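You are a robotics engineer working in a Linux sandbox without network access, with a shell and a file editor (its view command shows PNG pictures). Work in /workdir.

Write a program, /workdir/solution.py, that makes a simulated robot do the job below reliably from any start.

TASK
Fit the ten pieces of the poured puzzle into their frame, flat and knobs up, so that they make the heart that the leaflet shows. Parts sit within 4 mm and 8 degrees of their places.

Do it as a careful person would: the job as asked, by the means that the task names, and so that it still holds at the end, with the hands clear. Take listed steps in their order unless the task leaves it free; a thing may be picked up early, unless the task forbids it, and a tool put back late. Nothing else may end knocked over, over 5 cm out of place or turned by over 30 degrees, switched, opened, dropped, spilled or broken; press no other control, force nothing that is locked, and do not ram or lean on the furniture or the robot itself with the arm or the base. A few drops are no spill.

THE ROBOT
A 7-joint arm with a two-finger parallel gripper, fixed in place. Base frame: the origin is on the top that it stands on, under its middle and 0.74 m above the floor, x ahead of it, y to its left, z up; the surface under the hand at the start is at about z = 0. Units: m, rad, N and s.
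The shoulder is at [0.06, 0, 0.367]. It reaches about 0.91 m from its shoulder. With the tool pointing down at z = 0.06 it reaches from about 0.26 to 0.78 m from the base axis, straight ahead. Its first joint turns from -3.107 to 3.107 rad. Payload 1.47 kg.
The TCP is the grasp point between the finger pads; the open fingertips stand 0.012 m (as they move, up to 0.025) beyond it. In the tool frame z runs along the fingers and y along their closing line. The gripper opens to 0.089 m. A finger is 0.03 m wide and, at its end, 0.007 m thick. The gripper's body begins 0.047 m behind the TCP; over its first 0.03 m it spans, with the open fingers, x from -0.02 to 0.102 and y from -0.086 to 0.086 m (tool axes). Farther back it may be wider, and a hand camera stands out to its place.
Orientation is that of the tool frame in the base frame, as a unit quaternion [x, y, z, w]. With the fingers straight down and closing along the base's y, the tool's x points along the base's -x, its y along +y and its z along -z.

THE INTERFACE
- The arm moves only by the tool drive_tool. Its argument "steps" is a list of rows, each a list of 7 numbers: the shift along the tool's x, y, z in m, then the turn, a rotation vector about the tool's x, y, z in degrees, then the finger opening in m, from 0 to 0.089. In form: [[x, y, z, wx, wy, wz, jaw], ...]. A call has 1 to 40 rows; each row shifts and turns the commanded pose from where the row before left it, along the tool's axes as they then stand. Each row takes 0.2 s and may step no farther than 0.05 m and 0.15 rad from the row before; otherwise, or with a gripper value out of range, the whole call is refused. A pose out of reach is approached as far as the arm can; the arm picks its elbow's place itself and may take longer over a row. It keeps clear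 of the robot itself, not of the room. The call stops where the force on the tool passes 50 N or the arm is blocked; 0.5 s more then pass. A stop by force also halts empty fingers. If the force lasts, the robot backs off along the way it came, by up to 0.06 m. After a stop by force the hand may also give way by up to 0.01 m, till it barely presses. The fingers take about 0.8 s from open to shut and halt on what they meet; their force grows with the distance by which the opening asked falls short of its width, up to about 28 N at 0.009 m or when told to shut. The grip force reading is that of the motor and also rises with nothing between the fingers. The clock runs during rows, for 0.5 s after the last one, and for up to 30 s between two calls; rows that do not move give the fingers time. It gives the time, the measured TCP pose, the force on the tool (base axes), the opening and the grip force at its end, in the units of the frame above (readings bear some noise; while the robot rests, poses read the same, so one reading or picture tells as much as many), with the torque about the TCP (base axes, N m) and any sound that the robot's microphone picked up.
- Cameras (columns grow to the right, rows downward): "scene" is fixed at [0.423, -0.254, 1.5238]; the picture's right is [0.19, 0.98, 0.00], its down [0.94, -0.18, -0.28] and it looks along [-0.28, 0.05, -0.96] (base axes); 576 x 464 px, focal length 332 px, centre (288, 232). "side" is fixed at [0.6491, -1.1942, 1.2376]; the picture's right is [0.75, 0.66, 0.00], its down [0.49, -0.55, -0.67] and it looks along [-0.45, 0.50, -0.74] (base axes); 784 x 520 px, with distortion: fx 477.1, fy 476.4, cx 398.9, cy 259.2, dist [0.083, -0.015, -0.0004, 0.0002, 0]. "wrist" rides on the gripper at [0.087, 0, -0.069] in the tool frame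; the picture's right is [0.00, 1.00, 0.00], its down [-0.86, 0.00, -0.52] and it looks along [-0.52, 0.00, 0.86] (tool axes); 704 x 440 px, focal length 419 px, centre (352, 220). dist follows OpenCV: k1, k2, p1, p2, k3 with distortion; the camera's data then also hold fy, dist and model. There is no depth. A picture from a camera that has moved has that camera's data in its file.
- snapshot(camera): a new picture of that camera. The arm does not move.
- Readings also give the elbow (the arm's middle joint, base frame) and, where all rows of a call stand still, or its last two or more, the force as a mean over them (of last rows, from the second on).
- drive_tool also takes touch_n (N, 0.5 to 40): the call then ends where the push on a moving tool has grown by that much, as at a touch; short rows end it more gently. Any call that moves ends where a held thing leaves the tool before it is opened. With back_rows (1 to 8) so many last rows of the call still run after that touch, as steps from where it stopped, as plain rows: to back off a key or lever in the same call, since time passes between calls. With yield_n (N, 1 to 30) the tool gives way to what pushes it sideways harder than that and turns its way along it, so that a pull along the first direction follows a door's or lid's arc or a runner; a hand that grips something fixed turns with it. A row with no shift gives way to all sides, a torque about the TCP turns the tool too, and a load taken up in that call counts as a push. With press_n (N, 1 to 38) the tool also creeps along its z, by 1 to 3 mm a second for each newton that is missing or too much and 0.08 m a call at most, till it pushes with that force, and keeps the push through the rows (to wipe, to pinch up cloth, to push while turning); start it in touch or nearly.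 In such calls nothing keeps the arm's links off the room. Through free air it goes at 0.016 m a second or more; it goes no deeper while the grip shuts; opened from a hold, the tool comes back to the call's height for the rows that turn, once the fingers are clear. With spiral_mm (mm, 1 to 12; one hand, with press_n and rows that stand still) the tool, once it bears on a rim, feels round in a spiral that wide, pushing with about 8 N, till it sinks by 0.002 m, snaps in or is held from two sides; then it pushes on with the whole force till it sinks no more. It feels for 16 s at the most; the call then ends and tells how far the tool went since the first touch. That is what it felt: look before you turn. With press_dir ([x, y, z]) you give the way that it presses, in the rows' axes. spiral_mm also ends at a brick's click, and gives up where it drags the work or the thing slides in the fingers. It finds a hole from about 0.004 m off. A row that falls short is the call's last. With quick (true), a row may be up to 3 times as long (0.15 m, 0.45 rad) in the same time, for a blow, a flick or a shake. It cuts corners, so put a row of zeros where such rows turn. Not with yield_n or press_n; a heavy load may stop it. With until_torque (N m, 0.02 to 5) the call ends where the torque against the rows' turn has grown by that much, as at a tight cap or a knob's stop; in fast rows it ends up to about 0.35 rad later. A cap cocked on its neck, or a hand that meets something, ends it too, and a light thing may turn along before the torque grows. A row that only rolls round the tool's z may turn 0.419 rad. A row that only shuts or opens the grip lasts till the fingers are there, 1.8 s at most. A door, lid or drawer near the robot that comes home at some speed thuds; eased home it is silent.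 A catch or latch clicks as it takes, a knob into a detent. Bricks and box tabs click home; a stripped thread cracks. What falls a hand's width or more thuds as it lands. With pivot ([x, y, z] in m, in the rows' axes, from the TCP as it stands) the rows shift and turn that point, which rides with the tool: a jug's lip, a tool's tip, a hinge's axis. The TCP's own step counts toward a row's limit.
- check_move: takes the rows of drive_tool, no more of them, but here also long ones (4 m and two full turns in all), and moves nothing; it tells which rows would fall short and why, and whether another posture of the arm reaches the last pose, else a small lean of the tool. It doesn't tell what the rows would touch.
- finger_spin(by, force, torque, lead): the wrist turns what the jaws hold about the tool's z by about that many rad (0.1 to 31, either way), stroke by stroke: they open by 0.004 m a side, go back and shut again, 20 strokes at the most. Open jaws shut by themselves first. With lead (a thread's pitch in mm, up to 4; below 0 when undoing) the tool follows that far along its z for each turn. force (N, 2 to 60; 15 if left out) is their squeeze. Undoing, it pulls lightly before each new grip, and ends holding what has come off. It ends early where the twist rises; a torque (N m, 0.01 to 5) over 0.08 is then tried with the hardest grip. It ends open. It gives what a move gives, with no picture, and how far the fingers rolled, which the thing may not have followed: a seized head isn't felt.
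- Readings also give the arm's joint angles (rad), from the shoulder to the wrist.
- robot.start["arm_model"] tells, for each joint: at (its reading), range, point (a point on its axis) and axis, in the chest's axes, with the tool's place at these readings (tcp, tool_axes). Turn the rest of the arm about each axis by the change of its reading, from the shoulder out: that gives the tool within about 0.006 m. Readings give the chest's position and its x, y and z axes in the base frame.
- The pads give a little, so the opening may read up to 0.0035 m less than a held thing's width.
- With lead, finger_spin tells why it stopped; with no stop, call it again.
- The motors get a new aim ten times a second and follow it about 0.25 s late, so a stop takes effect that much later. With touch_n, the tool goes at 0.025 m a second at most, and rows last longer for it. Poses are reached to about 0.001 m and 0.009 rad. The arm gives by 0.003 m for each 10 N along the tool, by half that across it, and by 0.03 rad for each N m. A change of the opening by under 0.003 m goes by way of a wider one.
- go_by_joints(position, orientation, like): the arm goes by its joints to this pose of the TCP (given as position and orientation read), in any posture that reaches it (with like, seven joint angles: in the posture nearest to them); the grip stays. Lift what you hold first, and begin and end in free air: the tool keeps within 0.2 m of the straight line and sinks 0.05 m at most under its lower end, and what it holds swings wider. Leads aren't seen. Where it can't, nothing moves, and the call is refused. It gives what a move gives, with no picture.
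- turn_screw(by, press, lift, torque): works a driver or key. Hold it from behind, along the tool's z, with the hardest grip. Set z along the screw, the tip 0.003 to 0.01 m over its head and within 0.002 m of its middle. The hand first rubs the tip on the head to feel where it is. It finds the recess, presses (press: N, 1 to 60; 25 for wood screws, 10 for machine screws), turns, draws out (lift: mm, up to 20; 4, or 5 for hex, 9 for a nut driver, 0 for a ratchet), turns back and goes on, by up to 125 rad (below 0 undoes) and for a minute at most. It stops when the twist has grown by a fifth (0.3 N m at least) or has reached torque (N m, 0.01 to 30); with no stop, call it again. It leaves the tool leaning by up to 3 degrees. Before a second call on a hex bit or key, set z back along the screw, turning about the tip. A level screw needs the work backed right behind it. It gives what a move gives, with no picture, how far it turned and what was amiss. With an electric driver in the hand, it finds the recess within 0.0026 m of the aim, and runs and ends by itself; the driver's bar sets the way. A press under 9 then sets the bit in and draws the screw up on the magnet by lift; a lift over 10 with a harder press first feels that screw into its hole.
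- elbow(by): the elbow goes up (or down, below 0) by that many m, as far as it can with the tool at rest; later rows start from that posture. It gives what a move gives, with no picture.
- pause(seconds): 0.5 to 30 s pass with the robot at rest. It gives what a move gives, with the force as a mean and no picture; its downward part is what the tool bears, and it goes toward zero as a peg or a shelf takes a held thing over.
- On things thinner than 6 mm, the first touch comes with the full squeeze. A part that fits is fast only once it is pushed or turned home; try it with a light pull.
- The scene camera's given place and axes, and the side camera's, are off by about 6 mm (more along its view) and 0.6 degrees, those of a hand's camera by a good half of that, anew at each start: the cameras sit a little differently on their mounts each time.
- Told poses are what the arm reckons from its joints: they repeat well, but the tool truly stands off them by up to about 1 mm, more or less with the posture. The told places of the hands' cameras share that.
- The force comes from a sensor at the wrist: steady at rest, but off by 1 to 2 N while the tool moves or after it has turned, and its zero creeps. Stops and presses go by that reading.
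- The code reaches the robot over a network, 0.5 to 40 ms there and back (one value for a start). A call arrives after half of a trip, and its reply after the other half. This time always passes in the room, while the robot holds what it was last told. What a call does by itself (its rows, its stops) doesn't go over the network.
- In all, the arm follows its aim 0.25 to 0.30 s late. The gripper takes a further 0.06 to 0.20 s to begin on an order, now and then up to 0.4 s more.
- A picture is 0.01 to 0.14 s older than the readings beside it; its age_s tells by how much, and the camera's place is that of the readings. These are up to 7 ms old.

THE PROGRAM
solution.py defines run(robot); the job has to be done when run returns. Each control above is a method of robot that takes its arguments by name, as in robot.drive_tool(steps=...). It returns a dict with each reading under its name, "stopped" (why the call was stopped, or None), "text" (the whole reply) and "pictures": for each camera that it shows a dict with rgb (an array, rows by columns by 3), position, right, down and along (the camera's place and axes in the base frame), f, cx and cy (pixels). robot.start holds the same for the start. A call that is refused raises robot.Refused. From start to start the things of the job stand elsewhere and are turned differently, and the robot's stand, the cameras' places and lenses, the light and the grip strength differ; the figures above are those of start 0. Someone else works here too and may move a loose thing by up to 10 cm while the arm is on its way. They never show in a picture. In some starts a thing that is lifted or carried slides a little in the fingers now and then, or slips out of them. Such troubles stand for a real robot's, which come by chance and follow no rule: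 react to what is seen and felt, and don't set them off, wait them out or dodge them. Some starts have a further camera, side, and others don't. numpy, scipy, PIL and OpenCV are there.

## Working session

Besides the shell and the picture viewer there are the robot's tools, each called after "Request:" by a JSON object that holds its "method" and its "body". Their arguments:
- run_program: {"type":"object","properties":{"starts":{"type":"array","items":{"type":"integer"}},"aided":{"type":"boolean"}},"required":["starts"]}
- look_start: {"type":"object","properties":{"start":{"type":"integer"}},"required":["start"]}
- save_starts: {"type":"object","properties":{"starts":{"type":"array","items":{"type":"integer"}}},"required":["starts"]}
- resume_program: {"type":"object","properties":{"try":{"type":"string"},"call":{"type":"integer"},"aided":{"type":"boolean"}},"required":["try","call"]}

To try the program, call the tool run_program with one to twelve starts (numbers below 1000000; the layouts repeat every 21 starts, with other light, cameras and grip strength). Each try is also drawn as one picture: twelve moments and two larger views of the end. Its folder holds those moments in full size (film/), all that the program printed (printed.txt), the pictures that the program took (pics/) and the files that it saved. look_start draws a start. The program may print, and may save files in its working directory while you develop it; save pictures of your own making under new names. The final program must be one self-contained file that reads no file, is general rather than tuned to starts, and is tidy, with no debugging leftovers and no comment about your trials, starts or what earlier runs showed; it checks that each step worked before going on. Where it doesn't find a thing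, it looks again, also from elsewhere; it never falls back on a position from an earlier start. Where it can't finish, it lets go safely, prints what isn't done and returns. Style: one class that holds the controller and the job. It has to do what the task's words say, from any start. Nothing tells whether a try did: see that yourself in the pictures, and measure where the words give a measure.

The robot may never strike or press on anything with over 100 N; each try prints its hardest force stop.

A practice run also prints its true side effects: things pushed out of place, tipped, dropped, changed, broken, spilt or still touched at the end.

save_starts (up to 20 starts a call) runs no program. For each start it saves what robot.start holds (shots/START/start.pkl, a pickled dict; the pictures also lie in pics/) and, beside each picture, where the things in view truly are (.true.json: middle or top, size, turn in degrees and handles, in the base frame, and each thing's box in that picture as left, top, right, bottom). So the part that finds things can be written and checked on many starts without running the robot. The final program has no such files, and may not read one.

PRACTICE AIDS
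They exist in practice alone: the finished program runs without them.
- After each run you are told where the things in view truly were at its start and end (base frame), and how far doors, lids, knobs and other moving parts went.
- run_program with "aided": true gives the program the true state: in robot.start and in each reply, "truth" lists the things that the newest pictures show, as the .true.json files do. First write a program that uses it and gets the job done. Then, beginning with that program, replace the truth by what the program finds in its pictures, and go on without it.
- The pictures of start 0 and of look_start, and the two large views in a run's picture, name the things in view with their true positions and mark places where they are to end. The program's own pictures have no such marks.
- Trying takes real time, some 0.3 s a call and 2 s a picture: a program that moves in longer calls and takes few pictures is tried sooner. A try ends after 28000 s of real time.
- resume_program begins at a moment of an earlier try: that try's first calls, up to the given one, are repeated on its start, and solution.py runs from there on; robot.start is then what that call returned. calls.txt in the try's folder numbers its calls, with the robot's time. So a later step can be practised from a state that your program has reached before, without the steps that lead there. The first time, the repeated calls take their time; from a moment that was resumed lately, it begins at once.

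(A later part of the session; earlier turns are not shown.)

```bash
cd /workdir && cat dev/trace.py dev/build.sh dev/sum.py; grep -n -E "crowder|check_seat|insert|advance|lower|in_the_way" runs/014_start14/log.txt | cut -c1-200 | head -150
```

```text
import pickle as _pk, time as _tm, functools as _ft, inspect as _in
np.set_printoptions(precision=2,suppress=True,linewidth=220)
_ORDER=['left outer lobe','left inner lobe','left middle','left tip','left flank','right middle','right tip','right inner lobe','right flank','right outer lobe']
_S=SimpleNamespace(depth=0,n=0,calls=0,log=None,truth=None,t0=_tm.process_time())
def _L(*a): print('  '*_S.depth+' '.join(str(x) for x in a),file=_S.log,flush=True)
def _P(m): return 'None' if m is None else f'({m[0,3]*1e3:.1f} {m[1,3]*1e3:.1f} {m[2,3]*1e3:.1f} y{yaw_of(m)/DEG:.1f} t{min(tilt_of(m),np.pi-tilt_of(m))/DEG:.1f})'
def _F(x):
    if isinstance(x,np.ndarray): return _P(x) if x.shape==(4,4) else str(x*1e3) if x.size<4 else '.'
    if isinstance(x,SimpleNamespace):
        if hasattr(x,'outline'): return f'<p{_ORDER.index(x.name)}>'
        if hasattr(x,'rgb'): return f'#{x.n}'
        if hasattr(x,'score'): return f'{_F(x.piece) if hasattr(x,"piece") else ""}{_P(x.pose)}s={x.score:.2f}'
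    if isinstance(x,(list,tuple)): return '['+' '.join(_F(y) for y in x[:2])+(f'..{len(x)}' if len(x)>2 else '')+']'
    if isinstance(x,float): return f'{x:.4f}'
    return str(x)
def _wrap(name,leaf):
    f=getattr(PuzzleFitter,name)
    def g(s,*a,**k):
        if not leaf: _L(name,*map(_F,a),f'@call{_S.calls}')
        quiet=getattr(_S,'quiet',0);_S.quiet=quiet or leaf;_S.depth+=1
        try: r=f(s,*a,**k)
        finally: _S.depth-=1;_S.quiet=quiet
        if quiet: return r
        x=''
        if name in('fit_frame','fit_piece','follow_marbling'):
            G=[m for m in a if isinstance(m,np.ndarray) and m.shape==(4,4)][0];_L(name,*[_F(y) for y in a[:2] if not isinstance(y,np.ndarray)],f's={r.score:.2f}',difference(G,r.pose)*1e3);return r
        if name=='check_seat': x=difference(s.frame@a[1].place,a[1].pose)*1e3
        if name=='roomiest_pose': x=f'{difference(a[0].place,r)*1e3} room {s.room_around(a[0],r,s.seated()).min()*1e3:.2f}'
        if name=='follow_held': x=f'{s.dbg[0]} {s.dbg[1] if abs(s.dbg[1]).max()>1e-3 else ""}'+(' SLID' if abs(s.dbg[1]).max()>1e-3 else '')
        if name=='calibrate': x=difference(np.eye(4),s.mount_error)*1e3
        if name=='pick' and r: x=a[0].in_hand[:3,3]*1e3
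        if name in('locate','measure_closely'): x=_P(a[0].pose)
        _L(name,*(map(_F,a) if leaf else ()),'->',_F(r),x);return r
    setattr(PuzzleFitter,name,g)
for _n in 'explore calibrate visit_spots inspect locate measure_closely pick park hover insert advance'.split():
    if hasattr(PuzzleFitter,_n): _wrap(_n,False)
for _n in 'find_leaflet find_frame name_piece fit_frame fit_piece follow_marbling search_marbling check_seat roomiest_pose lower follow_held in_the_way crowder_of'.split(): _wrap(_n,True)
_route=PuzzleFitter.route
def _r(s,a,b,*k):
    w=_route(s,a,b,*k)
    if w is None: _L('NO ROUTE',_P(a),_P(b))
    return w
PuzzleFitter.route=_r
_snap=PuzzleFitter.snap
def _sn(s):
    v=_snap(s);v.n=_S.n;_S.n+=1
    d={k:x for k,x in vars(v).items() if k not in('rgb','clear')};d['rgb']=v.rgb.astype(np.uint8);d['clear']=np.packbits(v.clear>0);d['truth']=_S.truth;d['call']=_S.calls
    d['held']=s.held and (s.held.name,s.held.in_hand);d['frame']=s.frame;d['poses']=[(p.pose,p.seated) for p in s.pieces]
    _pk.dump(d,open(f'v{v.n:03d}.pkl','wb'));return v
PuzzleFitter.snap=_sn
class _Robot:
    def __init__(s,r): s.r=r;s.start=r.start;s.Refused=r.Refused
    def __getattr__(s,n):
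        def f(**k):
            _S.calls+=1
            try: x=getattr(s.r,n)(**k)
            except s.Refused as e: _L('REFUSED',n,e);raise
            if x.get('truth'): _S.truth=x['truth']
            if x.get('stopped'): _L('STOP',f'call{_S.calls}',x['stopped'],x['position'],x['contact_force'],x['opening'])
            return x
        return f
_drive=PuzzleFitter.drive
def _d(s,*a,**k):
    r=_drive(s,*a,**k)
    if not r and not s.reading['stopped']: _L('SHORT',f'call{_S.calls}',_P(a[-1]) if a else '',_P(s.told_pose()),s.reading['joint angles'])
    return r
PuzzleFitter.drive=_d
def run(robot):
    _S.log=open('log.txt','w');s=PuzzleFitter(_Robot(robot))
    try: s.work()
    finally:
        _pk.dump({k:v for k,v in vars(s).items() if k not in('robot','reading')},open('state.pkl','wb'))
        print('clock',s.reading['clock'],'calls',_S.calls,'pics',_S.n,'cpu',round(_tm.process_time()-_S.t0),'tries',[p.tries for p in s.pieces])
#!/bin/bash
cd /workdir
cat src/a_head.py src/a2_shapes.py src/[b-z]_*.py "$@" > solution.py && python3 -c "import ast;ast.parse(open('solution.py').read())" && wc -l solution.py
exec(open('/workdir/dev/off.py').read())
import re
for r in sorted(glob.glob(f'/workdir/runs/{sys.argv[1]}*/log.txt')):
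    r=r.split('/')[-2];L=open(f'/workdir/runs/{r}/log.txt').read();s=state(r);N=len(glob.glob(f'/workdir/runs/{r}/v*.pkl'));v=view(s,N-1)
    x=''
    if v.truth and len(truth(v,'puzzle piece'))==10:
        E=np.array([difference(tframe(v)@p.place,tpiece(v.truth,p)) for p in s.pieces]);x=f'true max {np.linalg.norm(E[:,:2],axis=1).max()*1e3:.1f}mm z{abs(E[:,2]).max()*1e3:.1f} {abs(E[:,5]).max()/DEG:.0f}deg'
    print('==',r,x,'lower',*[f'{float(a)*1e3:.1f}' for a in re.findall(r'lower .*-> (\S+)',L)])
    for l in L.split('\n'):
        if re.search(r'left the tool|DROPPED|SHORT|REFUSED|NO ROUTE|^ *locate ->|-> False|find_frame.*None|STOP(?!.*as much as)',l) and not re.match(r' *(advance|insert) ->',l) or ('-s' in sys.argv and 'SLID' in l): print('  ',re.sub(' +',' ',l)[:190])
25:crowder_of <p3> -> None 
26:in_the_way <p3> -> None 
27:advance <p3> @call72
33:  insert @call80
46:    lower (400.2 -58.1 56.2 y-92.3 t0.2) -> -0.0008 
49:    check_seat #33 <p3> -> True [-0.74 -0.33  0.3   0.17  0.41  4.46]
50:  insert -> True 
51:advance -> True 
54:  check_seat #34 <p3> -> True [-0.69 -0.18  0.03  1.15  0.22  8.79]
56:crowder_of <p6> -> None 
57:in_the_way <p6> -> None 
58:advance <p6> @call96
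64:  insert @call104
66:  insert -> False 
67:advance -> False 
80:  check_seat #40 <p3> -> True [-0.68 -0.11  0.06  1.2   0.26  9.74]
82:crowder_of <p6> -> None 
83:in_the_way <p6> -> None 
84:advance <p6> @call117
93:    lower (560.4 -180.3 36.0 y-20.5 t1.4) -> -0.0007 
95:advance -> True 
98:  check_seat #44 <p3> -> True [-0.7  -0.18  0.01  1.12  0.24  9.16]
100:crowder_of <p6> -> None 
101:in_the_way <p6> -> None 
102:advance <p6> @call132
108:  insert @call139
123:    lower (426.1 -81.0 55.8 y-32.0 t0.0) -> -0.0008 
126:    check_seat #52 <p6> -> True [-0.38 -0.51  0.2  -0.52 -0.3  -1.45]
127:  insert -> True 
128:advance -> True 
131:  check_seat #53 <p3> -> True [-0.73 -0.12  0.08  1.19  0.22  7.37]
132:  check_seat #53 <p6> -> True [-0.5  -0.59 -0.19 -0.96  0.66  3.06]
134:crowder_of <p4> -> None 
135:in_the_way <p4> -> None 
136:advance <p4> @call156
142:  insert @call164
153:    lower (406.0 -6.7 55.8 y28.3 t0.4) -> -0.0007 
156:    check_seat #59 <p4> -> True [-0.33 -1.31 -0.47  0.07 -0.46 -1.46]
157:  insert -> True 
158:advance -> True 
161:  check_seat #60 <p3> -> True [-0.6  -0.44 -0.11  1.21  0.28  5.07]
162:  check_seat #60 <p6> -> True [-0.43 -0.52 -0.13 -1.05  0.5   3.76]
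163:  check_seat #60 <p4> -> True [-0.6  -1.49 -1.06  0.84 -1.31  2.17]
165:crowder_of <p8> -> None 
166:in_the_way <p8> -> None 
167:advance <p8> @call177
176:    lower (261.1 -241.1 44.1 y-51.4 t18.0) -> -0.0017 
178:advance -> True 
181:  check_seat #64 <p3> -> True [-0.57 -0.37  0.05  1.09  0.23  4.03]
182:  check_seat #64 <p6> -> True [-0.51 -0.63 -0.25 -1.05  0.39  1.25]
183:  check_seat #64 <p4> -> True [-0.64 -1.34 -1.01  1.28 -1.39  1.21]
185:crowder_of <p8> -> None 
186:in_the_way <p8> -> None 
187:advance <p8> @call193
193:  insert @call201
202:    lower (483.5 -79.1 54.8 y-16.1 t0.1) -> -0.0001 
205:    check_seat #69 <p8> -> True [ 0.46 -1.2   0.21  0.55  0.66  8.08]
206:  insert -> True 
207:advance -> True 
210:  check_seat #70 <p3> -> True [-0.58 -0.3   0.08  1.22  0.35  4.58]
211:  check_seat #70 <p6> -> True [-0.49 -0.5  -0.12 -1.2   0.45  4.13]
212:  check_seat #70 <p4> -> True [-0.7  -1.34 -1.2   1.16 -1.64 -0.94]
213:  check_seat #70 <p8> -> True [-0.11 -0.97  0.04  0.11  0.44  5.79]
215:crowder_of <p5> -> None 
216:in_the_way <p5> -> None 
217:advance <p5> @call212
223:  insert @call220
232:    lower (461.6 -45.1 57.8 y-16.1 t0.2) -> -0.0022 
235:    check_seat #75 <p5> -> True [ 0.38 -1.05 -0.14 -0.32  0.44  9.85]
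236:  insert -> True 
237:advance -> True 
240:  check_seat #76 <p3> -> True [-0.62 -0.32  0.03  1.14  0.15  5.86]
241:  check_seat #76 <p6> -> True [-0.55 -0.51 -0.16 -1.2   0.6   3.27]
242:  check_seat #76 <p4> -> True [-0.81 -1.39 -1.2   0.98 -1.46 -0.8 ]
243:  check_seat #76 <p8> -> True [-0.14 -1.03 -0.31  0.37  0.39  6.34]
244:  check_seat #76 <p5> -> True [ 0.41 -0.77  0.13  0.08 -0.38 10.15]
246:crowder_of <p2> -> None 
247:in_the_way <p2> -> None 
248:advance <p2> @call232
254:  insert @call240
263:    lower (444.7 -12.8 54.7 y28.9 t0.2) -> -0.0002 
266:    check_seat #81 <p2> -> True [-1.03 -0.59 -0.07  0.34 -1.29 -2.11]
267:  insert -> True 
268:advance -> True 
271:  check_seat #82 <p3> -> True [-0.63 -0.32  0.01  1.15  0.2   5.25]
272:  check_seat #82 <p6> -> True [-0.55 -0.52 -0.16 -0.95  0.63  2.34]
273:  check_seat #82 <p4> -> True [-0.52 -1.26 -0.7   0.86 -1.79 -1.26]
274:  check_seat #82 <p8> -> True [-0.13 -0.97 -0.06  0.2   0.51  5.18]
275:  check_seat #82 <p5> -> True [ 0.41 -0.79  0.03  0.28  0.03 10.76]
276:  check_seat #82 <p2> -> True [-1.54 -0.52 -0.64  0.   -0.43 -9.73]
278:crowder_of <p0> -> <p2> 
281:  check_seat #83 <p3> -> True [-0.59 -0.31  0.09  1.21  0.25  4.39]
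282:  check_seat #83 <p6> -> True [-0.52 -0.47 -0.05 -1.3   0.55  0.39]
283:  check_seat #83 <p4> -> True [-0.76 -1.4  -1.13  1.02 -1.73  1.25]
284:  check_seat #83 <p8> -> True [-0.14 -1.01 -0.09  0.24  0.47  6.07]
285:  check_seat #83 <p5> -> True [ 0.41 -0.8   0.05  0.07 -0.24 11.19]
287:crowder_of <p2> -> None 
288:in_the_way <p2> -> None 
289:advance <p2> @call255
295:  insert @call263
306:    lower (445.2 -12.6 56.1 y13.4 t0.1) -> -0.0007 
309:    check_seat #89 <p2> -> True [-1.22 -1.2  -0.11 -0.   -0.49 -5.14]
310:  insert -> True 
311:advance -> True 
314:  check_seat #90 <p3> -> True [-0.61 -0.31  0.03  1.12  0.09  6.91]
315:  check_seat #90 <p6> -> True [-0.54 -0.45 -0.03 -1.27  0.71  1.6 ]
316:  check_seat #90 <p4> -> True [-0.58 -1.36 -0.9   0.39 -1.66  1.6 ]
317:  check_seat #90 <p8> -> True [-0.16 -0.98 -0.12  0.2   0.45  5.62]
318:  check_seat #90 <p5> -> True [ 0.44 -0.76  0.13  0.05 -0.22 11.19]
319:  check_seat #90 <p2> -> True [-1.57 -1.08 -0.5  -0.3  -0.51 -9.02]
321:crowder_of <p0> -> <p2> 
324:  check_seat #91 <p3> -> True [-0.64 -0.34 -0.01  1.22  0.25  6.43]
325:  check_seat #91 <p6> -> True [-0.55 -0.5  -0.18 -1.19  0.38  3.34]
326:  check_seat #91 <p4> -> True [-0.73 -1.44 -1.12  0.94 -1.7   2.4 ]
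327:  check_seat #91 <p8> -> True [-0.16 -0.99 -0.08  0.23  0.42  5.16]
328:  check_seat #91 <p5> -> True [ 0.42 -0.77  0.18 -0.04 -0.13 11.83]
330:crowder_of <p2> -> None 
331:in_the_way <p2> -> None 
332:advance <p2> @call278
338:  insert @call285
349:    lower (444.9 -12.6 54.9 y13.1 t0.1) -> -0.0003 
352:    check_seat #97 <p2> -> True [-1.13 -1.3  -0.12  0.01 -0.44 -4.02]
353:  insert -> True 
354:advance -> True 
357:  check_seat #98 <p3> -> True [-0.53 -0.47  0.06  1.22  0.29 -1.17]
358:  check_seat #98 <p6> -> True [-0.5  -0.49 -0.24 -1.01  0.28  4.9 ]
359:  check_seat #98 <p4> -> True [-0.61 -1.35 -0.96  0.99 -1.55 -2.67]
360:  check_seat #98 <p8> -> True [-0.14 -0.95  0.02  0.17  0.42  4.91]
361:  check_seat #98 <p5> -> True [ 0.44 -0.77  0.13  0.06 -0.11  9.51]
362:  check_seat #98 <p2> -> True [-1.53 -1.2  -0.67 -0.07 -0.45 -8.15]
364:crowder_of <p0> -> <p2> 
367:  check_seat #99 <p3> -> True [-0.57 -0.52  0.02  1.21  0.21 -1.27]
368:  check_seat #99 <p6> -> True [-0.54 -0.54 -0.15 -1.02  0.56  3.05]
369:  check_seat #99 <p4> -> True [-0.66 -1.27 -0.94  0.98 -1.59 -4.25]
370:  check_seat #99 <p8> -> True [-0.1  -1.   -0.07  0.1   0.53  5.37]
371:  check_seat #99 <p5> -> True [ 0.44 -0.83  0.08 -0.19 -0.2  11.82]
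373:crowder_of <p2> -> None 
374:in_the_way <p2> -> None 
375:advance <p2> @call300
381:  insert @call307
394:    lower (445.5 -12.4 54.5 y12.1 t0.2) -> -0.0001 
397:    check_seat #106 <p2> -> True [-1.45 -0.85 -0.11 -0.09 -0.61 -6.01]
398:  insert -> True 
399:advance -> True 
402:  check_seat #107 <p3> -> True [-0.53 -0.46  0.04  1.16  0.1  -1.05]
403:  check_seat #107 <p6> -> True [-0.53 -0.48 -0.2  -1.13  0.37  2.34]
404:  check_seat #107 <p4> -> True [-0.66 -1.31 -1.07  1.08 -1.58 -2.23]
405:  check_seat #107 <p8> -> True [-0.14 -0.97 -0.04  0.21  0.46  5.18]
406:  check_seat #107 <p5> -> True [ 0.43 -0.77  0.08 -0.02 -0.09  8.56]
407:  check_seat #107 <p2> -> True [-1.74 -0.73 -0.44 -0.28 -0.37 -9.31]
```

```bash
cd /workdir && cat src/a2_shapes.py src/b_motion.py src/c_sight.py
```

```text
def outward_normals(polygon):
    sides = np.roll(polygon, -1, axis=0) - polygon
    return np.c_[sides[:, 1], -sides[:, 0]] / np.linalg.norm(sides, axis=1)[:, None]


def grown(polygon, by):
    """A counter-clockwise polygon with each of its sides moved outward."""
    after = outward_normals(polygon)
    before = np.roll(after, 1, axis=0)
    return polygon + by * (before + after) / (1 + np.sum(before * after, axis=1))[:, None]


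def rim_of(polygon, spacing, top=0.0, depth=0.0):
    """Points spread along a prism's top edge, as rows of x, y, z, the outward normal and the side's depth."""
    rows = []
    for first, last, normal in zip(polygon, np.roll(polygon, -1, axis=0), outward_normals(polygon)):
        count = int(round(np.linalg.norm(last - first) / spacing))
        rows += [(*(first + (last - first) * (index + 0.5) / count), top, *normal, depth) for index in range(count)]
    return np.array(rows)


def depth_inside(polygon, points):
    """How far each point lies inside a polygon; negative outside."""
    contour = (polygon[:, :2] / MM).astype(np.float32)
    return np.array([cv2.pointPolygonTest(contour, (x, y), True) for x, y in points[:, :2] / MM]) * MM


def heart_outline():
    half = HEART_SIDE / np.sqrt(2)
    angles = np.linspace(-45, 135, LOBE_FACETS + 1) * DEG
    lobe = (half / 2, HEART_TIP + 1.5 * half) + HEART_SIDE / 2 * np.c_[np.cos(angles), np.sin(angles)]
    return np.vstack([(0, HEART_TIP), lobe, lobe[-2::-1] * (-1, 1)])


def cut_piece(name, chain):
    """A piece: its outline about its knob, and its place in the frame. Its origin is on its face."""
    cell = np.array([CUT_ENDS_MM[end] for end in chain]) * MM
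    if chain[0] == chain[-1]:
        cell = cell[:-1]
    else:
        rim = heart_outline()
        rim = rim[np.all(np.einsum("cd,pcd->pc", outward_normals(cell), rim[:, None] - cell)[:, :-1] < -MM, axis=1)]
        cell = np.vstack([cell, rim])
        cell = cell[np.argsort(np.arctan2(*(cell - cell.mean(axis=0)).T[::-1]))]
    moments = cv2.moments((cell / MM).astype(np.float32))
    knob = np.array([moments["m10"], moments["m01"]]) / moments["m00"] * MM
    outline = grown(cell - knob, -KERF)
    face = np.stack(np.meshgrid(*(np.arange(low, high, FACE_STEP)
                                  for low, high in zip(outline.min(axis=0), outline.max(axis=0)))), axis=-1)
    inside = np.einsum("cd,yxcd->yxc", outward_normals(outline), face[:, :, None] - outline).max(axis=2) < -MM
    return SimpleNamespace(name=name, outline=outline, face=at_height(face, 0), inside=inside.astype(np.float32),
                           place=pose((*knob, THICKNESS - RECESS_DEPTH)), pose=None, marbling=None, teal=0.0,
                           in_hand=None, held_marbling=None, seated=False, tries=0)


RECESS = grown(heart_outline(), RECESS_PLAY)
FRAME_OUTLINE = FRAME_HALF * np.array([(-1, -1), (1, -1), (1, 1), (-1, 1)])


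def project(view, points, camera=None):
    camera = view.camera if camera is None else camera
    local = (points - camera[:3, 3]) @ camera[:3, :3]
    return view.centre + view.focal * local[..., :2] / np.maximum(local[..., 2:], 1e-3)


def sample(image, pixels, outside=0):
    """A picture's values at pixels that need not be whole."""
    listed = np.clip(pixels, -1e4, 1e4).reshape(-1, 2).astype(np.float32)
    rows = np.resize(listed, (len(listed) // 1024 + 1, 1024, 2))
    values = cv2.remap(image, rows, None, cv2.INTER_LINEAR, borderValue=(outside,) * 4)
    return values.reshape(-1, *image.shape[2:])[:len(listed)].reshape(*pixels.shape[:-1], *image.shape[2:])


def blank(mask, pixels, margin=2):
    """Clear the convex hull of some pixels in a mask."""
    hull = cv2.convexHull(np.clip(pixels, -2e4, 2e4).round().astype(np.int32))
    cv2.fillConvexPoly(mask, hull, 0)
    cv2.polylines(mask, [hull], True, 0, 2 * margin)


def pattern(tones, mask, grain):
    """A picture's detail of about this size (pixels) within a mask, with the same contrast everywhere."""
    def smoothed(values, size):
        weight = cv2.GaussianBlur(mask, (0, 0), size)[..., None] + 1e-6
        return np.atleast_3d(cv2.GaussianBlur(values * mask[..., None], (0, 0), size)) / weight

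    detail = smoothed(tones, grain) - smoothed(tones, 3 * grain)
    return detail / np.sqrt(smoothed(np.sum(detail ** 2, axis=2, keepdims=True), 4 * grain) + 0.03 ** 2)


def prism(outline, low, high):
    return np.vstack([at_height(outline, low), at_height(outline, high)])


def circle(radius, count):
    angles = np.arange(count) * 2 * np.pi / count
    return radius * np.c_[np.cos(angles), np.sin(angles)]


def grid(half, step):
    """A square of points about the origin, as rows (y) by columns (x)."""
    ticks = np.arange(-round(half / step), round(half / step) + 1) * step
    return np.stack(np.meshgrid(ticks, ticks), axis=-1)


FRAME_RIM = np.vstack([rim_of(FRAME_OUTLINE, 3 * MM, depth=FRAME_TOP), rim_of(RECESS[::-1], 1.5 * MM)])
KNOB_RIM = rim_of(circle(KNOB_RADIUS, 36), MM, KNOB_HEIGHT - MM, KNOB_HEIGHT - MM)
KNOB = prism(circle(KNOB_RADIUS + 0.5 * MM, 12), 0, KNOB_HEIGHT)


class PuzzleFitter:
    """The arm's controller, its eye and the job."""

    def __init__(self, robot):
        self.robot = robot
        self.reading = robot.start
        self.aim = self.told_pose()
        self.jaw = JAW_READY
        model = robot.start["arm_model"]
        chest = np.array(robot.start["chest position"])
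        axes = np.array(model["axis"])
        self.arm = SimpleNamespace(
            angles=np.array(model["at"]), limits=np.array(model["range"]).T,
            points=np.array(model["point"]) + chest, axes=axes / np.linalg.norm(axes, axis=1)[:, None],
            tool=pose(np.array(model["tcp"]) + chest, Rotation.from_matrix(np.array(model["tool_axes"]).T).as_rotvec()))
        self.mount_error = np.eye(4)
        self.calibrated = False
        self.camera_offsets = []
        self.balance = np.ones(3, np.float32)
        self.frame = None
        self.leaflet = None
        self.table_spots = None
        self.surveys = 0
        self.held = None
        self.failed_hands = []
        self.pieces = [cut_piece(name, chain) for step in STEPS for name, chain in step.items()]

    # ------------------------------------------------------------------ the arm's reach

    def joint_chain(self, angles):
        """The tool's pose and each joint's point and axis at these joint angles."""
        moved, points, axes = np.eye(4), [], []
        for point, axis, angle in zip(self.arm.points, self.arm.axes, angles - self.arm.angles):
            points.append(apply(moved, point))
            axes.append(moved[:3, :3] @ axis)
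            turn = pose(turn=axis * angle)
            turn[:3, 3] = point - turn[:3, :3] @ point
            moved = moved @ turn
        return moved @ self.arm.tool, np.array(points), np.array(axes)

    def posture(self, target):
        """Joint angles, elbow up, that reach the pose with room to spare; None if there are none."""
        bearing = bearing_of(target[:3, 3])
        angles = np.array([bearing, 0.4, 0, 2.2, 0, 0.6, wrapped(bearing - yaw_of(target))])
        spare = np.array([0.1, 0.1, 0.1, 0.02, 0.1, 0.1, 0.25])
        ease = np.array([1, 1, 0.2, 1, 0.5, 1, 1])
        for _ in range(40):
            tool, points, axes = self.joint_chain(angles)
            turn = cv2.Rodrigues(target[:3, :3] @ tool[:3, :3].T)[0].ravel()
            error = np.r_[target[:3, 3] - tool[:3, 3], 0.3 * turn]
            if np.linalg.norm(error) < 1e-4:
                stretched = np.linalg.norm(points[4] - points[0]) > 0.640
                return None if stretched or abs(angles[4]) > 1.7 else angles
            jacobian = np.vstack([np.cross(axes, tool[:3, 3] - points).T, 0.3 * axes.T]) * ease
            step = ease * (jacobian.T @ np.linalg.solve(jacobian @ jacobian.T + 2e-5 * np.eye(6), error))
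            angles = np.clip(angles + step / max(1, np.abs(step).max() / 0.35),
                             self.arm.limits[0] + spare, self.arm.limits[1] - spare)
        return None

    def obstacles(self):
        """Boxes that the hand keeps off, each as its axes, its lowest corner and its highest corner."""
        boxes = [(np.eye(4), *corners) for corners in STAND_BOXES]
        boxes.append(TABLE_BOX)
        if self.frame is not None:
            boxes.append((self.frame, (*-FRAME_HALF, -FRAME_TOP), (*FRAME_HALF, 0)))
        for piece in self.pieces:
            if piece.pose is not None and piece is not self.held:
                boxes.append((piece.pose, (-0.005, -0.005, 0), (0.005, 0.005, KNOB_HEIGHT)))
        return boxes + self.tall_obstacles()

    def tall_obstacles(self):
        """The leaflet's board, its stand and the wall behind them, with a margin."""
        if self.leaflet is None:
            return []
        half, length = LEAFLET_SIZE[0] / 2 + 0.01, LEAFLET_SIZE[1] + 0.01
        return [(self.leaflet @ pose(turn=(LEAFLET_SLOPE, 0, 0)), (-half, 0, -0.2), (half, length, 0.008)),
                (self.leaflet, (-2, 0.19, 0), (2, 1, 2))]

    @staticmethod
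    def distances(points, boxes):
        """Each point's distance from the nearest of the boxes."""
        nearest = np.full(len(points), np.inf)
        for axes, low, high in boxes:
            local = (points - axes[:3, 3]) @ axes[:3, :3]
            nearest = np.minimum(nearest, np.linalg.norm(local - np.clip(local, low, high), axis=1))
        return nearest

    def hand_room(self, target, jaw, sideways=False):
        """The free space around the fingers and around the rest of the hand, both taken as spheres."""
        fingers = [(x, side * (jaw / 2 + 0.0035), z, 0.004)
                   for x, side, z in product((-0.0115, 0, 0.0115), (-1, 1), (FINGER_TIP - 0.004, 0.012, 0.003))]
        body = [(0, side * y, z, radius) for side in (-1, 1) for y, z, radius in (
            (jaw / 2 + 0.016, -0.022, 0.02), (jaw / 2 + 0.024, -0.05, 0.022), (0.03, -0.085, 0.028),
            (0.014, -0.12, 0.043))]
        body += [(0, 0, -0.062, 0.022), (0, 0, -0.18, 0.045), (0, 0, -0.245, 0.055),
                 (0.096, 0, -0.083, 0.024), (0.06, 0, -0.11, 0.022)]
        if self.held is not None and jaw < JAW_RELEASE:
            corners = apply(self.held.in_hand, at_height(self.held.outline, 0))
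            body += [(*corner, 0.0) for corner in corners]
        spheres = np.array(fingers + body)
        boxes = self.obstacles()
        if sideways:
            tip = apply(target, (0, 0, FINGER_TIP))
            boxes = [box for box in boxes if box[2][2] > 0 and np.linalg.norm(box[0][:3, 3] - tip) > 0.015]
        room = self.distances(apply(target, spheres[:, :3]), boxes) - spheres[:, 3]
        return room[:len(fingers)].min(), room[len(fingers):].min()

    def feasible(self, target, jaw):
        if min(self.hand_room(target, jaw)) <= 0:
            return False
        angles = self.posture(target)
        if angles is None:
            return False
        points = self.joint_chain(angles)[1]
        return self.distances(np.linspace(points[3], points[4], 5), self.tall_obstacles()).min() > 0.065

    @staticmethod
    def to_station(target):
        """A pose as bearing, reach and height from the shoulder, and yaw, pitch and roll against that bearing."""
        bearing = bearing_of(target[:3, 3])
        turn = (flat(0, 0, 0, -bearing) @ target @ np.diag([1.0, -1, -1, 1]))[:3, :3]
        return np.r_[bearing, reach_of(target[:3, 3]), target[2, 3], Rotation.from_matrix(turn).as_euler("ZYX")]

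    @staticmethod
    def from_station(station):
        bearing, reach, height = station[:3]
        turn = Rotation.from_euler("ZYX", station[3:]).as_rotvec()
        return flat(*SHOULDER, 0, bearing) @ pose((reach, 0, height), turn) @ np.diag([1.0, -1, -1, 1])

    def leg(self, first, last, jaw):
        """The poses of a swing between two stations, or None where it is not free."""
        change = last - first
        length = np.linalg.norm([change[0] * max(first[1], last[1]), *change[1:3]])
        count = int(max(length / 0.03, np.linalg.norm(change[3:]) / 0.13)) + 1
        poses = [self.from_station(station) for station in np.linspace(first, last, count + 1)[1:]]
        if all(min(self.hand_room(one, jaw)) > 0 for one in poses) and \
                all(self.feasible(one, jaw) for one in poses[::-2]):
            return poses
        return None

    def route(self, start, target, jaw):
        """A free way between two poses: direct if possible, else by the shortest detour found."""
        first, last = self.to_station(start), self.to_station(target)
        detours = [[]]
        for rise, reach in product((0, 0.06, 0.14, 0.26), (None, 0.28, 0.36, 0.46)):
            over = np.array([first, last])
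            over[:, 2] = np.maximum(over[:, 2], min(first[2], last[2]) + rise)
            if reach:
                over[:, 1] = reach
            detours += [[over[0]], [over[1]], [over.mean(axis=0)], list(over)]
            if reach:
                middle = over.mean(axis=0)
                detours.append([np.r_[middle[:3], first[3:]], np.r_[middle[:3], last[3:]]])
        weights = np.array([0.4, 1, 1.5, 0.05, 0.05, 0.05])
        ways = sorted((np.array([first, *detour, last]) for detour in detours),
                      key=lambda way: np.linalg.norm(np.diff(way, axis=0) * weights, axis=1).sum() + 0.01 * len(way))
        for way in ways:
            poses = []
            for here, there in zip(way, way[1:]):
                leg = self.leg(here, there, jaw)
                if leg is None:
                    break
                poses += leg
            else:
                return poses
        return None

    # ------------------------------------------------------------------ moving

    def told_pose(self):
        return pose(self.reading["position"], Rotation.from_quat(self.reading["orientation"]).as_rotvec())

    def drive(self, *targets, stride=0.04, rest=0, **options):
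        """Go through the poses in straight lines, then stand for some rows. True if the tool got there."""
        waypoints, previous = [], self.aim
        for target in targets:
            step = difference(previous, target)
            count = int(max(np.linalg.norm(step[:3]) / stride, np.linalg.norm(step[3:]) / 0.145)) + 1
            waypoints += [previous @ pose(step[:3] * part, step[3:] * part) for part in np.arange(1, count + 1) / count]
            previous = target
        waypoints += [previous] * rest
        for first in range(0, len(waypoints), 40):
            chunk = waypoints[first:first + 40]
            steps = [difference(here, there) for here, there in zip([self.aim] + chunk, chunk)]
            rows = [np.r_[step[:3], step[3:] / DEG, self.jaw].tolist() for step in steps]
            self.reading = self.robot.drive_tool(steps=rows, **options)
            error = difference(chunk[-1], self.told_pose())
            if self.reading["stopped"] or np.linalg.norm(error[:3]) > 0.006 or np.linalg.norm(error[3:]) > 0.05:
                self.aim = self.aim_after_stop([self.aim] + chunk)
                return False
            self.aim = chunk[-1]
        return True

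    def aim_after_stop(self, waypoints):
        """The commanded pose after a stop: on the commanded way, as far along as the tool got."""
        told, weights = self.told_pose(), np.array([1, 1, 1, 0.1, 0.1, 0.1])
        best, least = told, 0.004
        for here, there in zip(waypoints, waypoints[1:]):
            step, got = difference(here, there), difference(here, told)
            part = np.clip((got * weights) @ (step * weights) / (np.sum((step * weights) ** 2) + 1e-12), 0, 1)
            miss = np.linalg.norm((got - part * step) * weights)
            if miss < least:
                best, least = here @ pose(step[:3] * part, step[3:] * part), miss
        return best

    def set_jaw(self, opening):
        self.jaw = opening
        self.drive(rest=2)

    def straighten_elbow(self, target):
        """Take the pose by the joints, with the elbow up; this also makes the commanded pose known again."""
        angles = self.posture(target)
        if angles is None:
            return False
        try:
            self.reading = self.robot.go_by_joints(
                position=target[:3, 3].tolist(), orientation=Rotation.from_matrix(target[:3, :3]).as_quat().tolist(),
                like=angles.tolist())
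        except self.robot.Refused:
            return False
        self.aim = self.told_pose() if self.reading["stopped"] else target
        return not self.reading["stopped"]

    def travel(self, target):
        """Take the empty hand to a pose in free air."""
        way = self.route(self.aim, target, self.jaw)
        if way is None or not self.drive(*way, rest=2):
            return False
        if np.abs(self.posture(target) - self.reading["joint angles"]).max() > 0.2:
            self.straighten_elbow(target)
        return True

    def rise_from_start(self):
        """Up above everything on the table, in toward the robot, and round with the camera outward."""
        self.drive(raised(self.aim, max(0.0, SURVEY_HEIGHT - self.aim[2, 3])))
        station = self.to_station(self.aim)
        station[1] = 0.34
        self.drive(self.from_station(station))
        return self.straighten_elbow(self.from_station([station[0], 0.33, SURVEY_HEIGHT, 0, 0, 0]))

    # ------------------------------------------------------------------ pictures

    def snap(self):
        """A picture of the hand camera, with the poses of camera and hand and a mask without the fingers."""
        picture = self.robot.snapshot(camera="wrist")["pictures"]["wrist"]
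        axes = np.array([picture["right"], picture["down"], picture["along"]]).T
        told = pose(picture["position"], Rotation.from_matrix(axes).as_rotvec())
        hand = told @ inverse(CAMERA_MOUNT)
        self.camera_offsets.append(hand[:3, 3] - self.reading["position"])
        hand = pose(-np.median(self.camera_offsets[:10], axis=0)) @ hand
        view = SimpleNamespace(
            rgb=picture["rgb"].astype(np.float32), hand=hand, camera=hand @ CAMERA_MOUNT @ self.mount_error,
            focal=picture["f"], centre=np.array([picture["cx"], picture["cy"]]) - 0.5,
            clear=np.zeros(picture["rgb"].shape[:2], np.float32), materials=None)
        view.clear[4:-4, 4:-4] = 1
        half = self.reading["opening"] / 2
        for side, (thickness, end) in product((-1, 1), ((0.007, FINGER_TIP), (0.012, 0.007), (0.016, -0.015))):
            corners = product((-FINGER_HALF_WIDTH, FINGER_HALF_WIDTH), (side * half, side * (half + thickness)), (end, -0.04))
            blank(view.clear, project(view, apply(hand, list(corners))), 3 if self.calibrated else 20)
        return view

    def unblocked(self, view, pieces=()):
        """The view's mask without the robot's stand, the leaflet and the given pieces."""
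        mask = view.clear.copy()
        solids = [np.array(list(product(*zip(low, high)))) for low, high in STAND_BOXES[:1]]
        if self.leaflet is not None:
            board = LEAFLET_SIZE * np.array([(-0.52, -0.01), (0.52, -0.01), (0.52, 1.03), (-0.52, 1.03)])
            solids.append(apply(self.leaflet @ pose(turn=(LEAFLET_SLOPE, 0, 0)), at_height(board, 0)))
        for piece in pieces:
            solids += [apply(piece.pose, KNOB), apply(piece.pose, prism(piece.outline, -THICKNESS, 0))]
        for corners in solids:
            points = np.linspace(corners[:, None], corners[None], 12).reshape(-1, 3)
            points = points[(points - view.camera[:3, 3]) @ view.camera[:3, 2] > 0.02]
            if len(points):
                blank(mask, project(view, points))
        return mask

    @staticmethod
    def match_edges(view, image, mask, placed, rim, span):
        """The picture's edge near each point of a rim, looked for up to span pixels across it.

        Where the side under the rim faces the camera, its foot may show better than its top; the gap is how
        far apart the two appear. In a picture of two channels, only edges count where the first falls outward.
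        """
        points, normals = apply(placed, rim[:, :3]), at_height(rim[:, 3:5], 0) @ placed[:3, :3].T
        pixels = project(view, points)
        along = project(view, points + np.cross(1e-4 * placed[:3, 2], normals)) - pixels
        along /= np.linalg.norm(along, axis=1)[:, None] + 1e-12
        across = np.c_[-along[:, 1], along[:, 0]]
        facing = np.sum((view.camera[:3, 3] - points) * normals, axis=1) > 0
        gap = np.sum((project(view, points - rim[:, 5:] * placed[:3, 2]) - pixels) * across, axis=1)
        gap = np.clip(gap * facing, 0, 50)
        offsets = np.arange(-span - 3, gap.max() + span + 3.5, 0.5)
        lines = pixels[:, None] + across[:, None] * offsets[:, None]
        profiles = np.mean([sample(image, lines + aside * along[:, None]) for aside in (-1.2, 0, 1.2)], axis=0)
        changes = 2 * gaussian_filter1d(profiles, 1.4, axis=1, order=1)
        slopes = np.linalg.norm(changes, axis=2)
        distances = np.minimum(np.abs(offsets), np.abs(offsets - gap[:, None])) / span
        peaks = (slopes > np.roll(slopes, 1, axis=1)) & (slopes >= np.roll(slopes, -1, axis=1))
        peaks &= (distances <= 1) & (sample(mask, lines) > 0.99) & (slopes > 1.5)
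        if image.shape[2] == 2:
            peaks &= changes[..., 0] < -0.03 * slopes
        best = np.argmax(peaks * slopes * np.exp(-0.5 * distances ** 2), axis=1)
        rows = np.arange(len(best))
        before, top, after = (slopes[rows, (best + step) % len(offsets)] for step in (-1, 0, 1))
        offset = offsets[best] + np.clip(0.25 * (before - after) / np.minimum(before - 2 * top + after, -1e-9), -1, 1)
        seen = sample(mask, pixels) > 0.99
        return SimpleNamespace(points=rim[:, :3], pixels=pixels + across * offset[:, None], across=across, gap=gap,
                               seen=seen, found=seen & peaks[rows, best])

    @staticmethod
    def edge_misses(view, placed, edges, camera=None):
        return np.sum((project(view, apply(placed, edges.points), camera) - edges.pixels) * edges.across, axis=1)

    def fit_rim(self, view, image, mask, rim, guess, spans, leeway):
        """Move a pose till the rim lies on the picture's edges, as far as the leeway of each axis allows."""
        scaled = np.zeros(6)
        for span in spans:
            edges = self.match_edges(view, image, mask, nudged(guess, scaled * leeway), rim, span)
            misses = [self.edge_misses(view, nudged(guess, near * leeway), edges)
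                      for near in (scaled, *(scaled + 0.01 * np.eye(6)))]
            slopes = (np.array(misses[1:]) - misses[0]).T / 0.01
            base = misses[0] - slopes @ scaled
            for scale in np.geomspace(span, max(span / 5, 0.5), 8):
                at_foot = edges.gap * (base + slopes @ scaled < -edges.gap / 2)
                weights = edges.found / (1 + ((base + at_foot + slopes @ scaled) / scale) ** 2) ** 2
                weighted = slopes.T * weights * np.where((edges.gap > 0.5) & (edges.gap < 5), 0.2, 1)
                scaled = -np.linalg.solve(weighted @ slopes + np.eye(6), weighted @ (base + at_foot))
            edges.good = edges.found & (np.abs(base + at_foot + slopes @ scaled) < 1)
            edges.pixels -= edges.across * at_foot[:, None]
        return SimpleNamespace(pose=nudged(guess, scaled * leeway), edges=edges,
                               score=edges.good.sum() / max(edges.seen.sum(), 40))

    # ------------------------------------------------------------------ the frame

    def fit_frame(self, view, guess, spans, leeway):
        """Fit the frame's outer edge and the edge of its recess: beyond both, the picture gets less orange."""
        warmth = cv2.GaussianBlur(view.rgb @ (self.balance * np.array([1, 0, -1], np.float32)), (0, 0), 1.2)
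        image = np.dstack([warmth, view.rgb @ np.array([0.1, 0.2, 0.04], np.float32)])
        mask = self.unblocked(view, [piece for piece in self.pieces if piece.pose is not None])
        return self.fit_rim(view, image, mask, FRAME_RIM, guess, spans, leeway)

    def solve_mount(self, views, fits):
        """The camera's true seat on the hand: with it, the frame lies at one place in all the pictures."""
        first = level(fits[0].pose, FRAME_TOP)
        scales = np.r_[[0.02] * 3, [0.006] * 3, [0.008] * 3, [0.0003] * (3 * len(views))]

        def unpack(scaled):
            values = scaled * scales
            return first @ flat(*values[:2], 0, values[2]), pose(values[3:6], values[6:9]), values[9:].reshape(-1, 3)

        def misses(scaled):
            frame, error, wobbles = unpack(scaled)
            return np.concatenate([scaled] + [
                self.edge_misses(view, pose(wobble) @ frame, fit.edges, view.hand @ CAMERA_MOUNT @ error)[fit.edges.good]
                for view, fit, wobble in zip(views, fits, wobbles)])

        frame, error, wobbles = unpack(least_squares(misses, np.zeros(len(scales))).x)
        if np.abs(wobbles).max() < 2 * MM:
            self.frame, self.mount_error, self.calibrated = frame, error, True
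```

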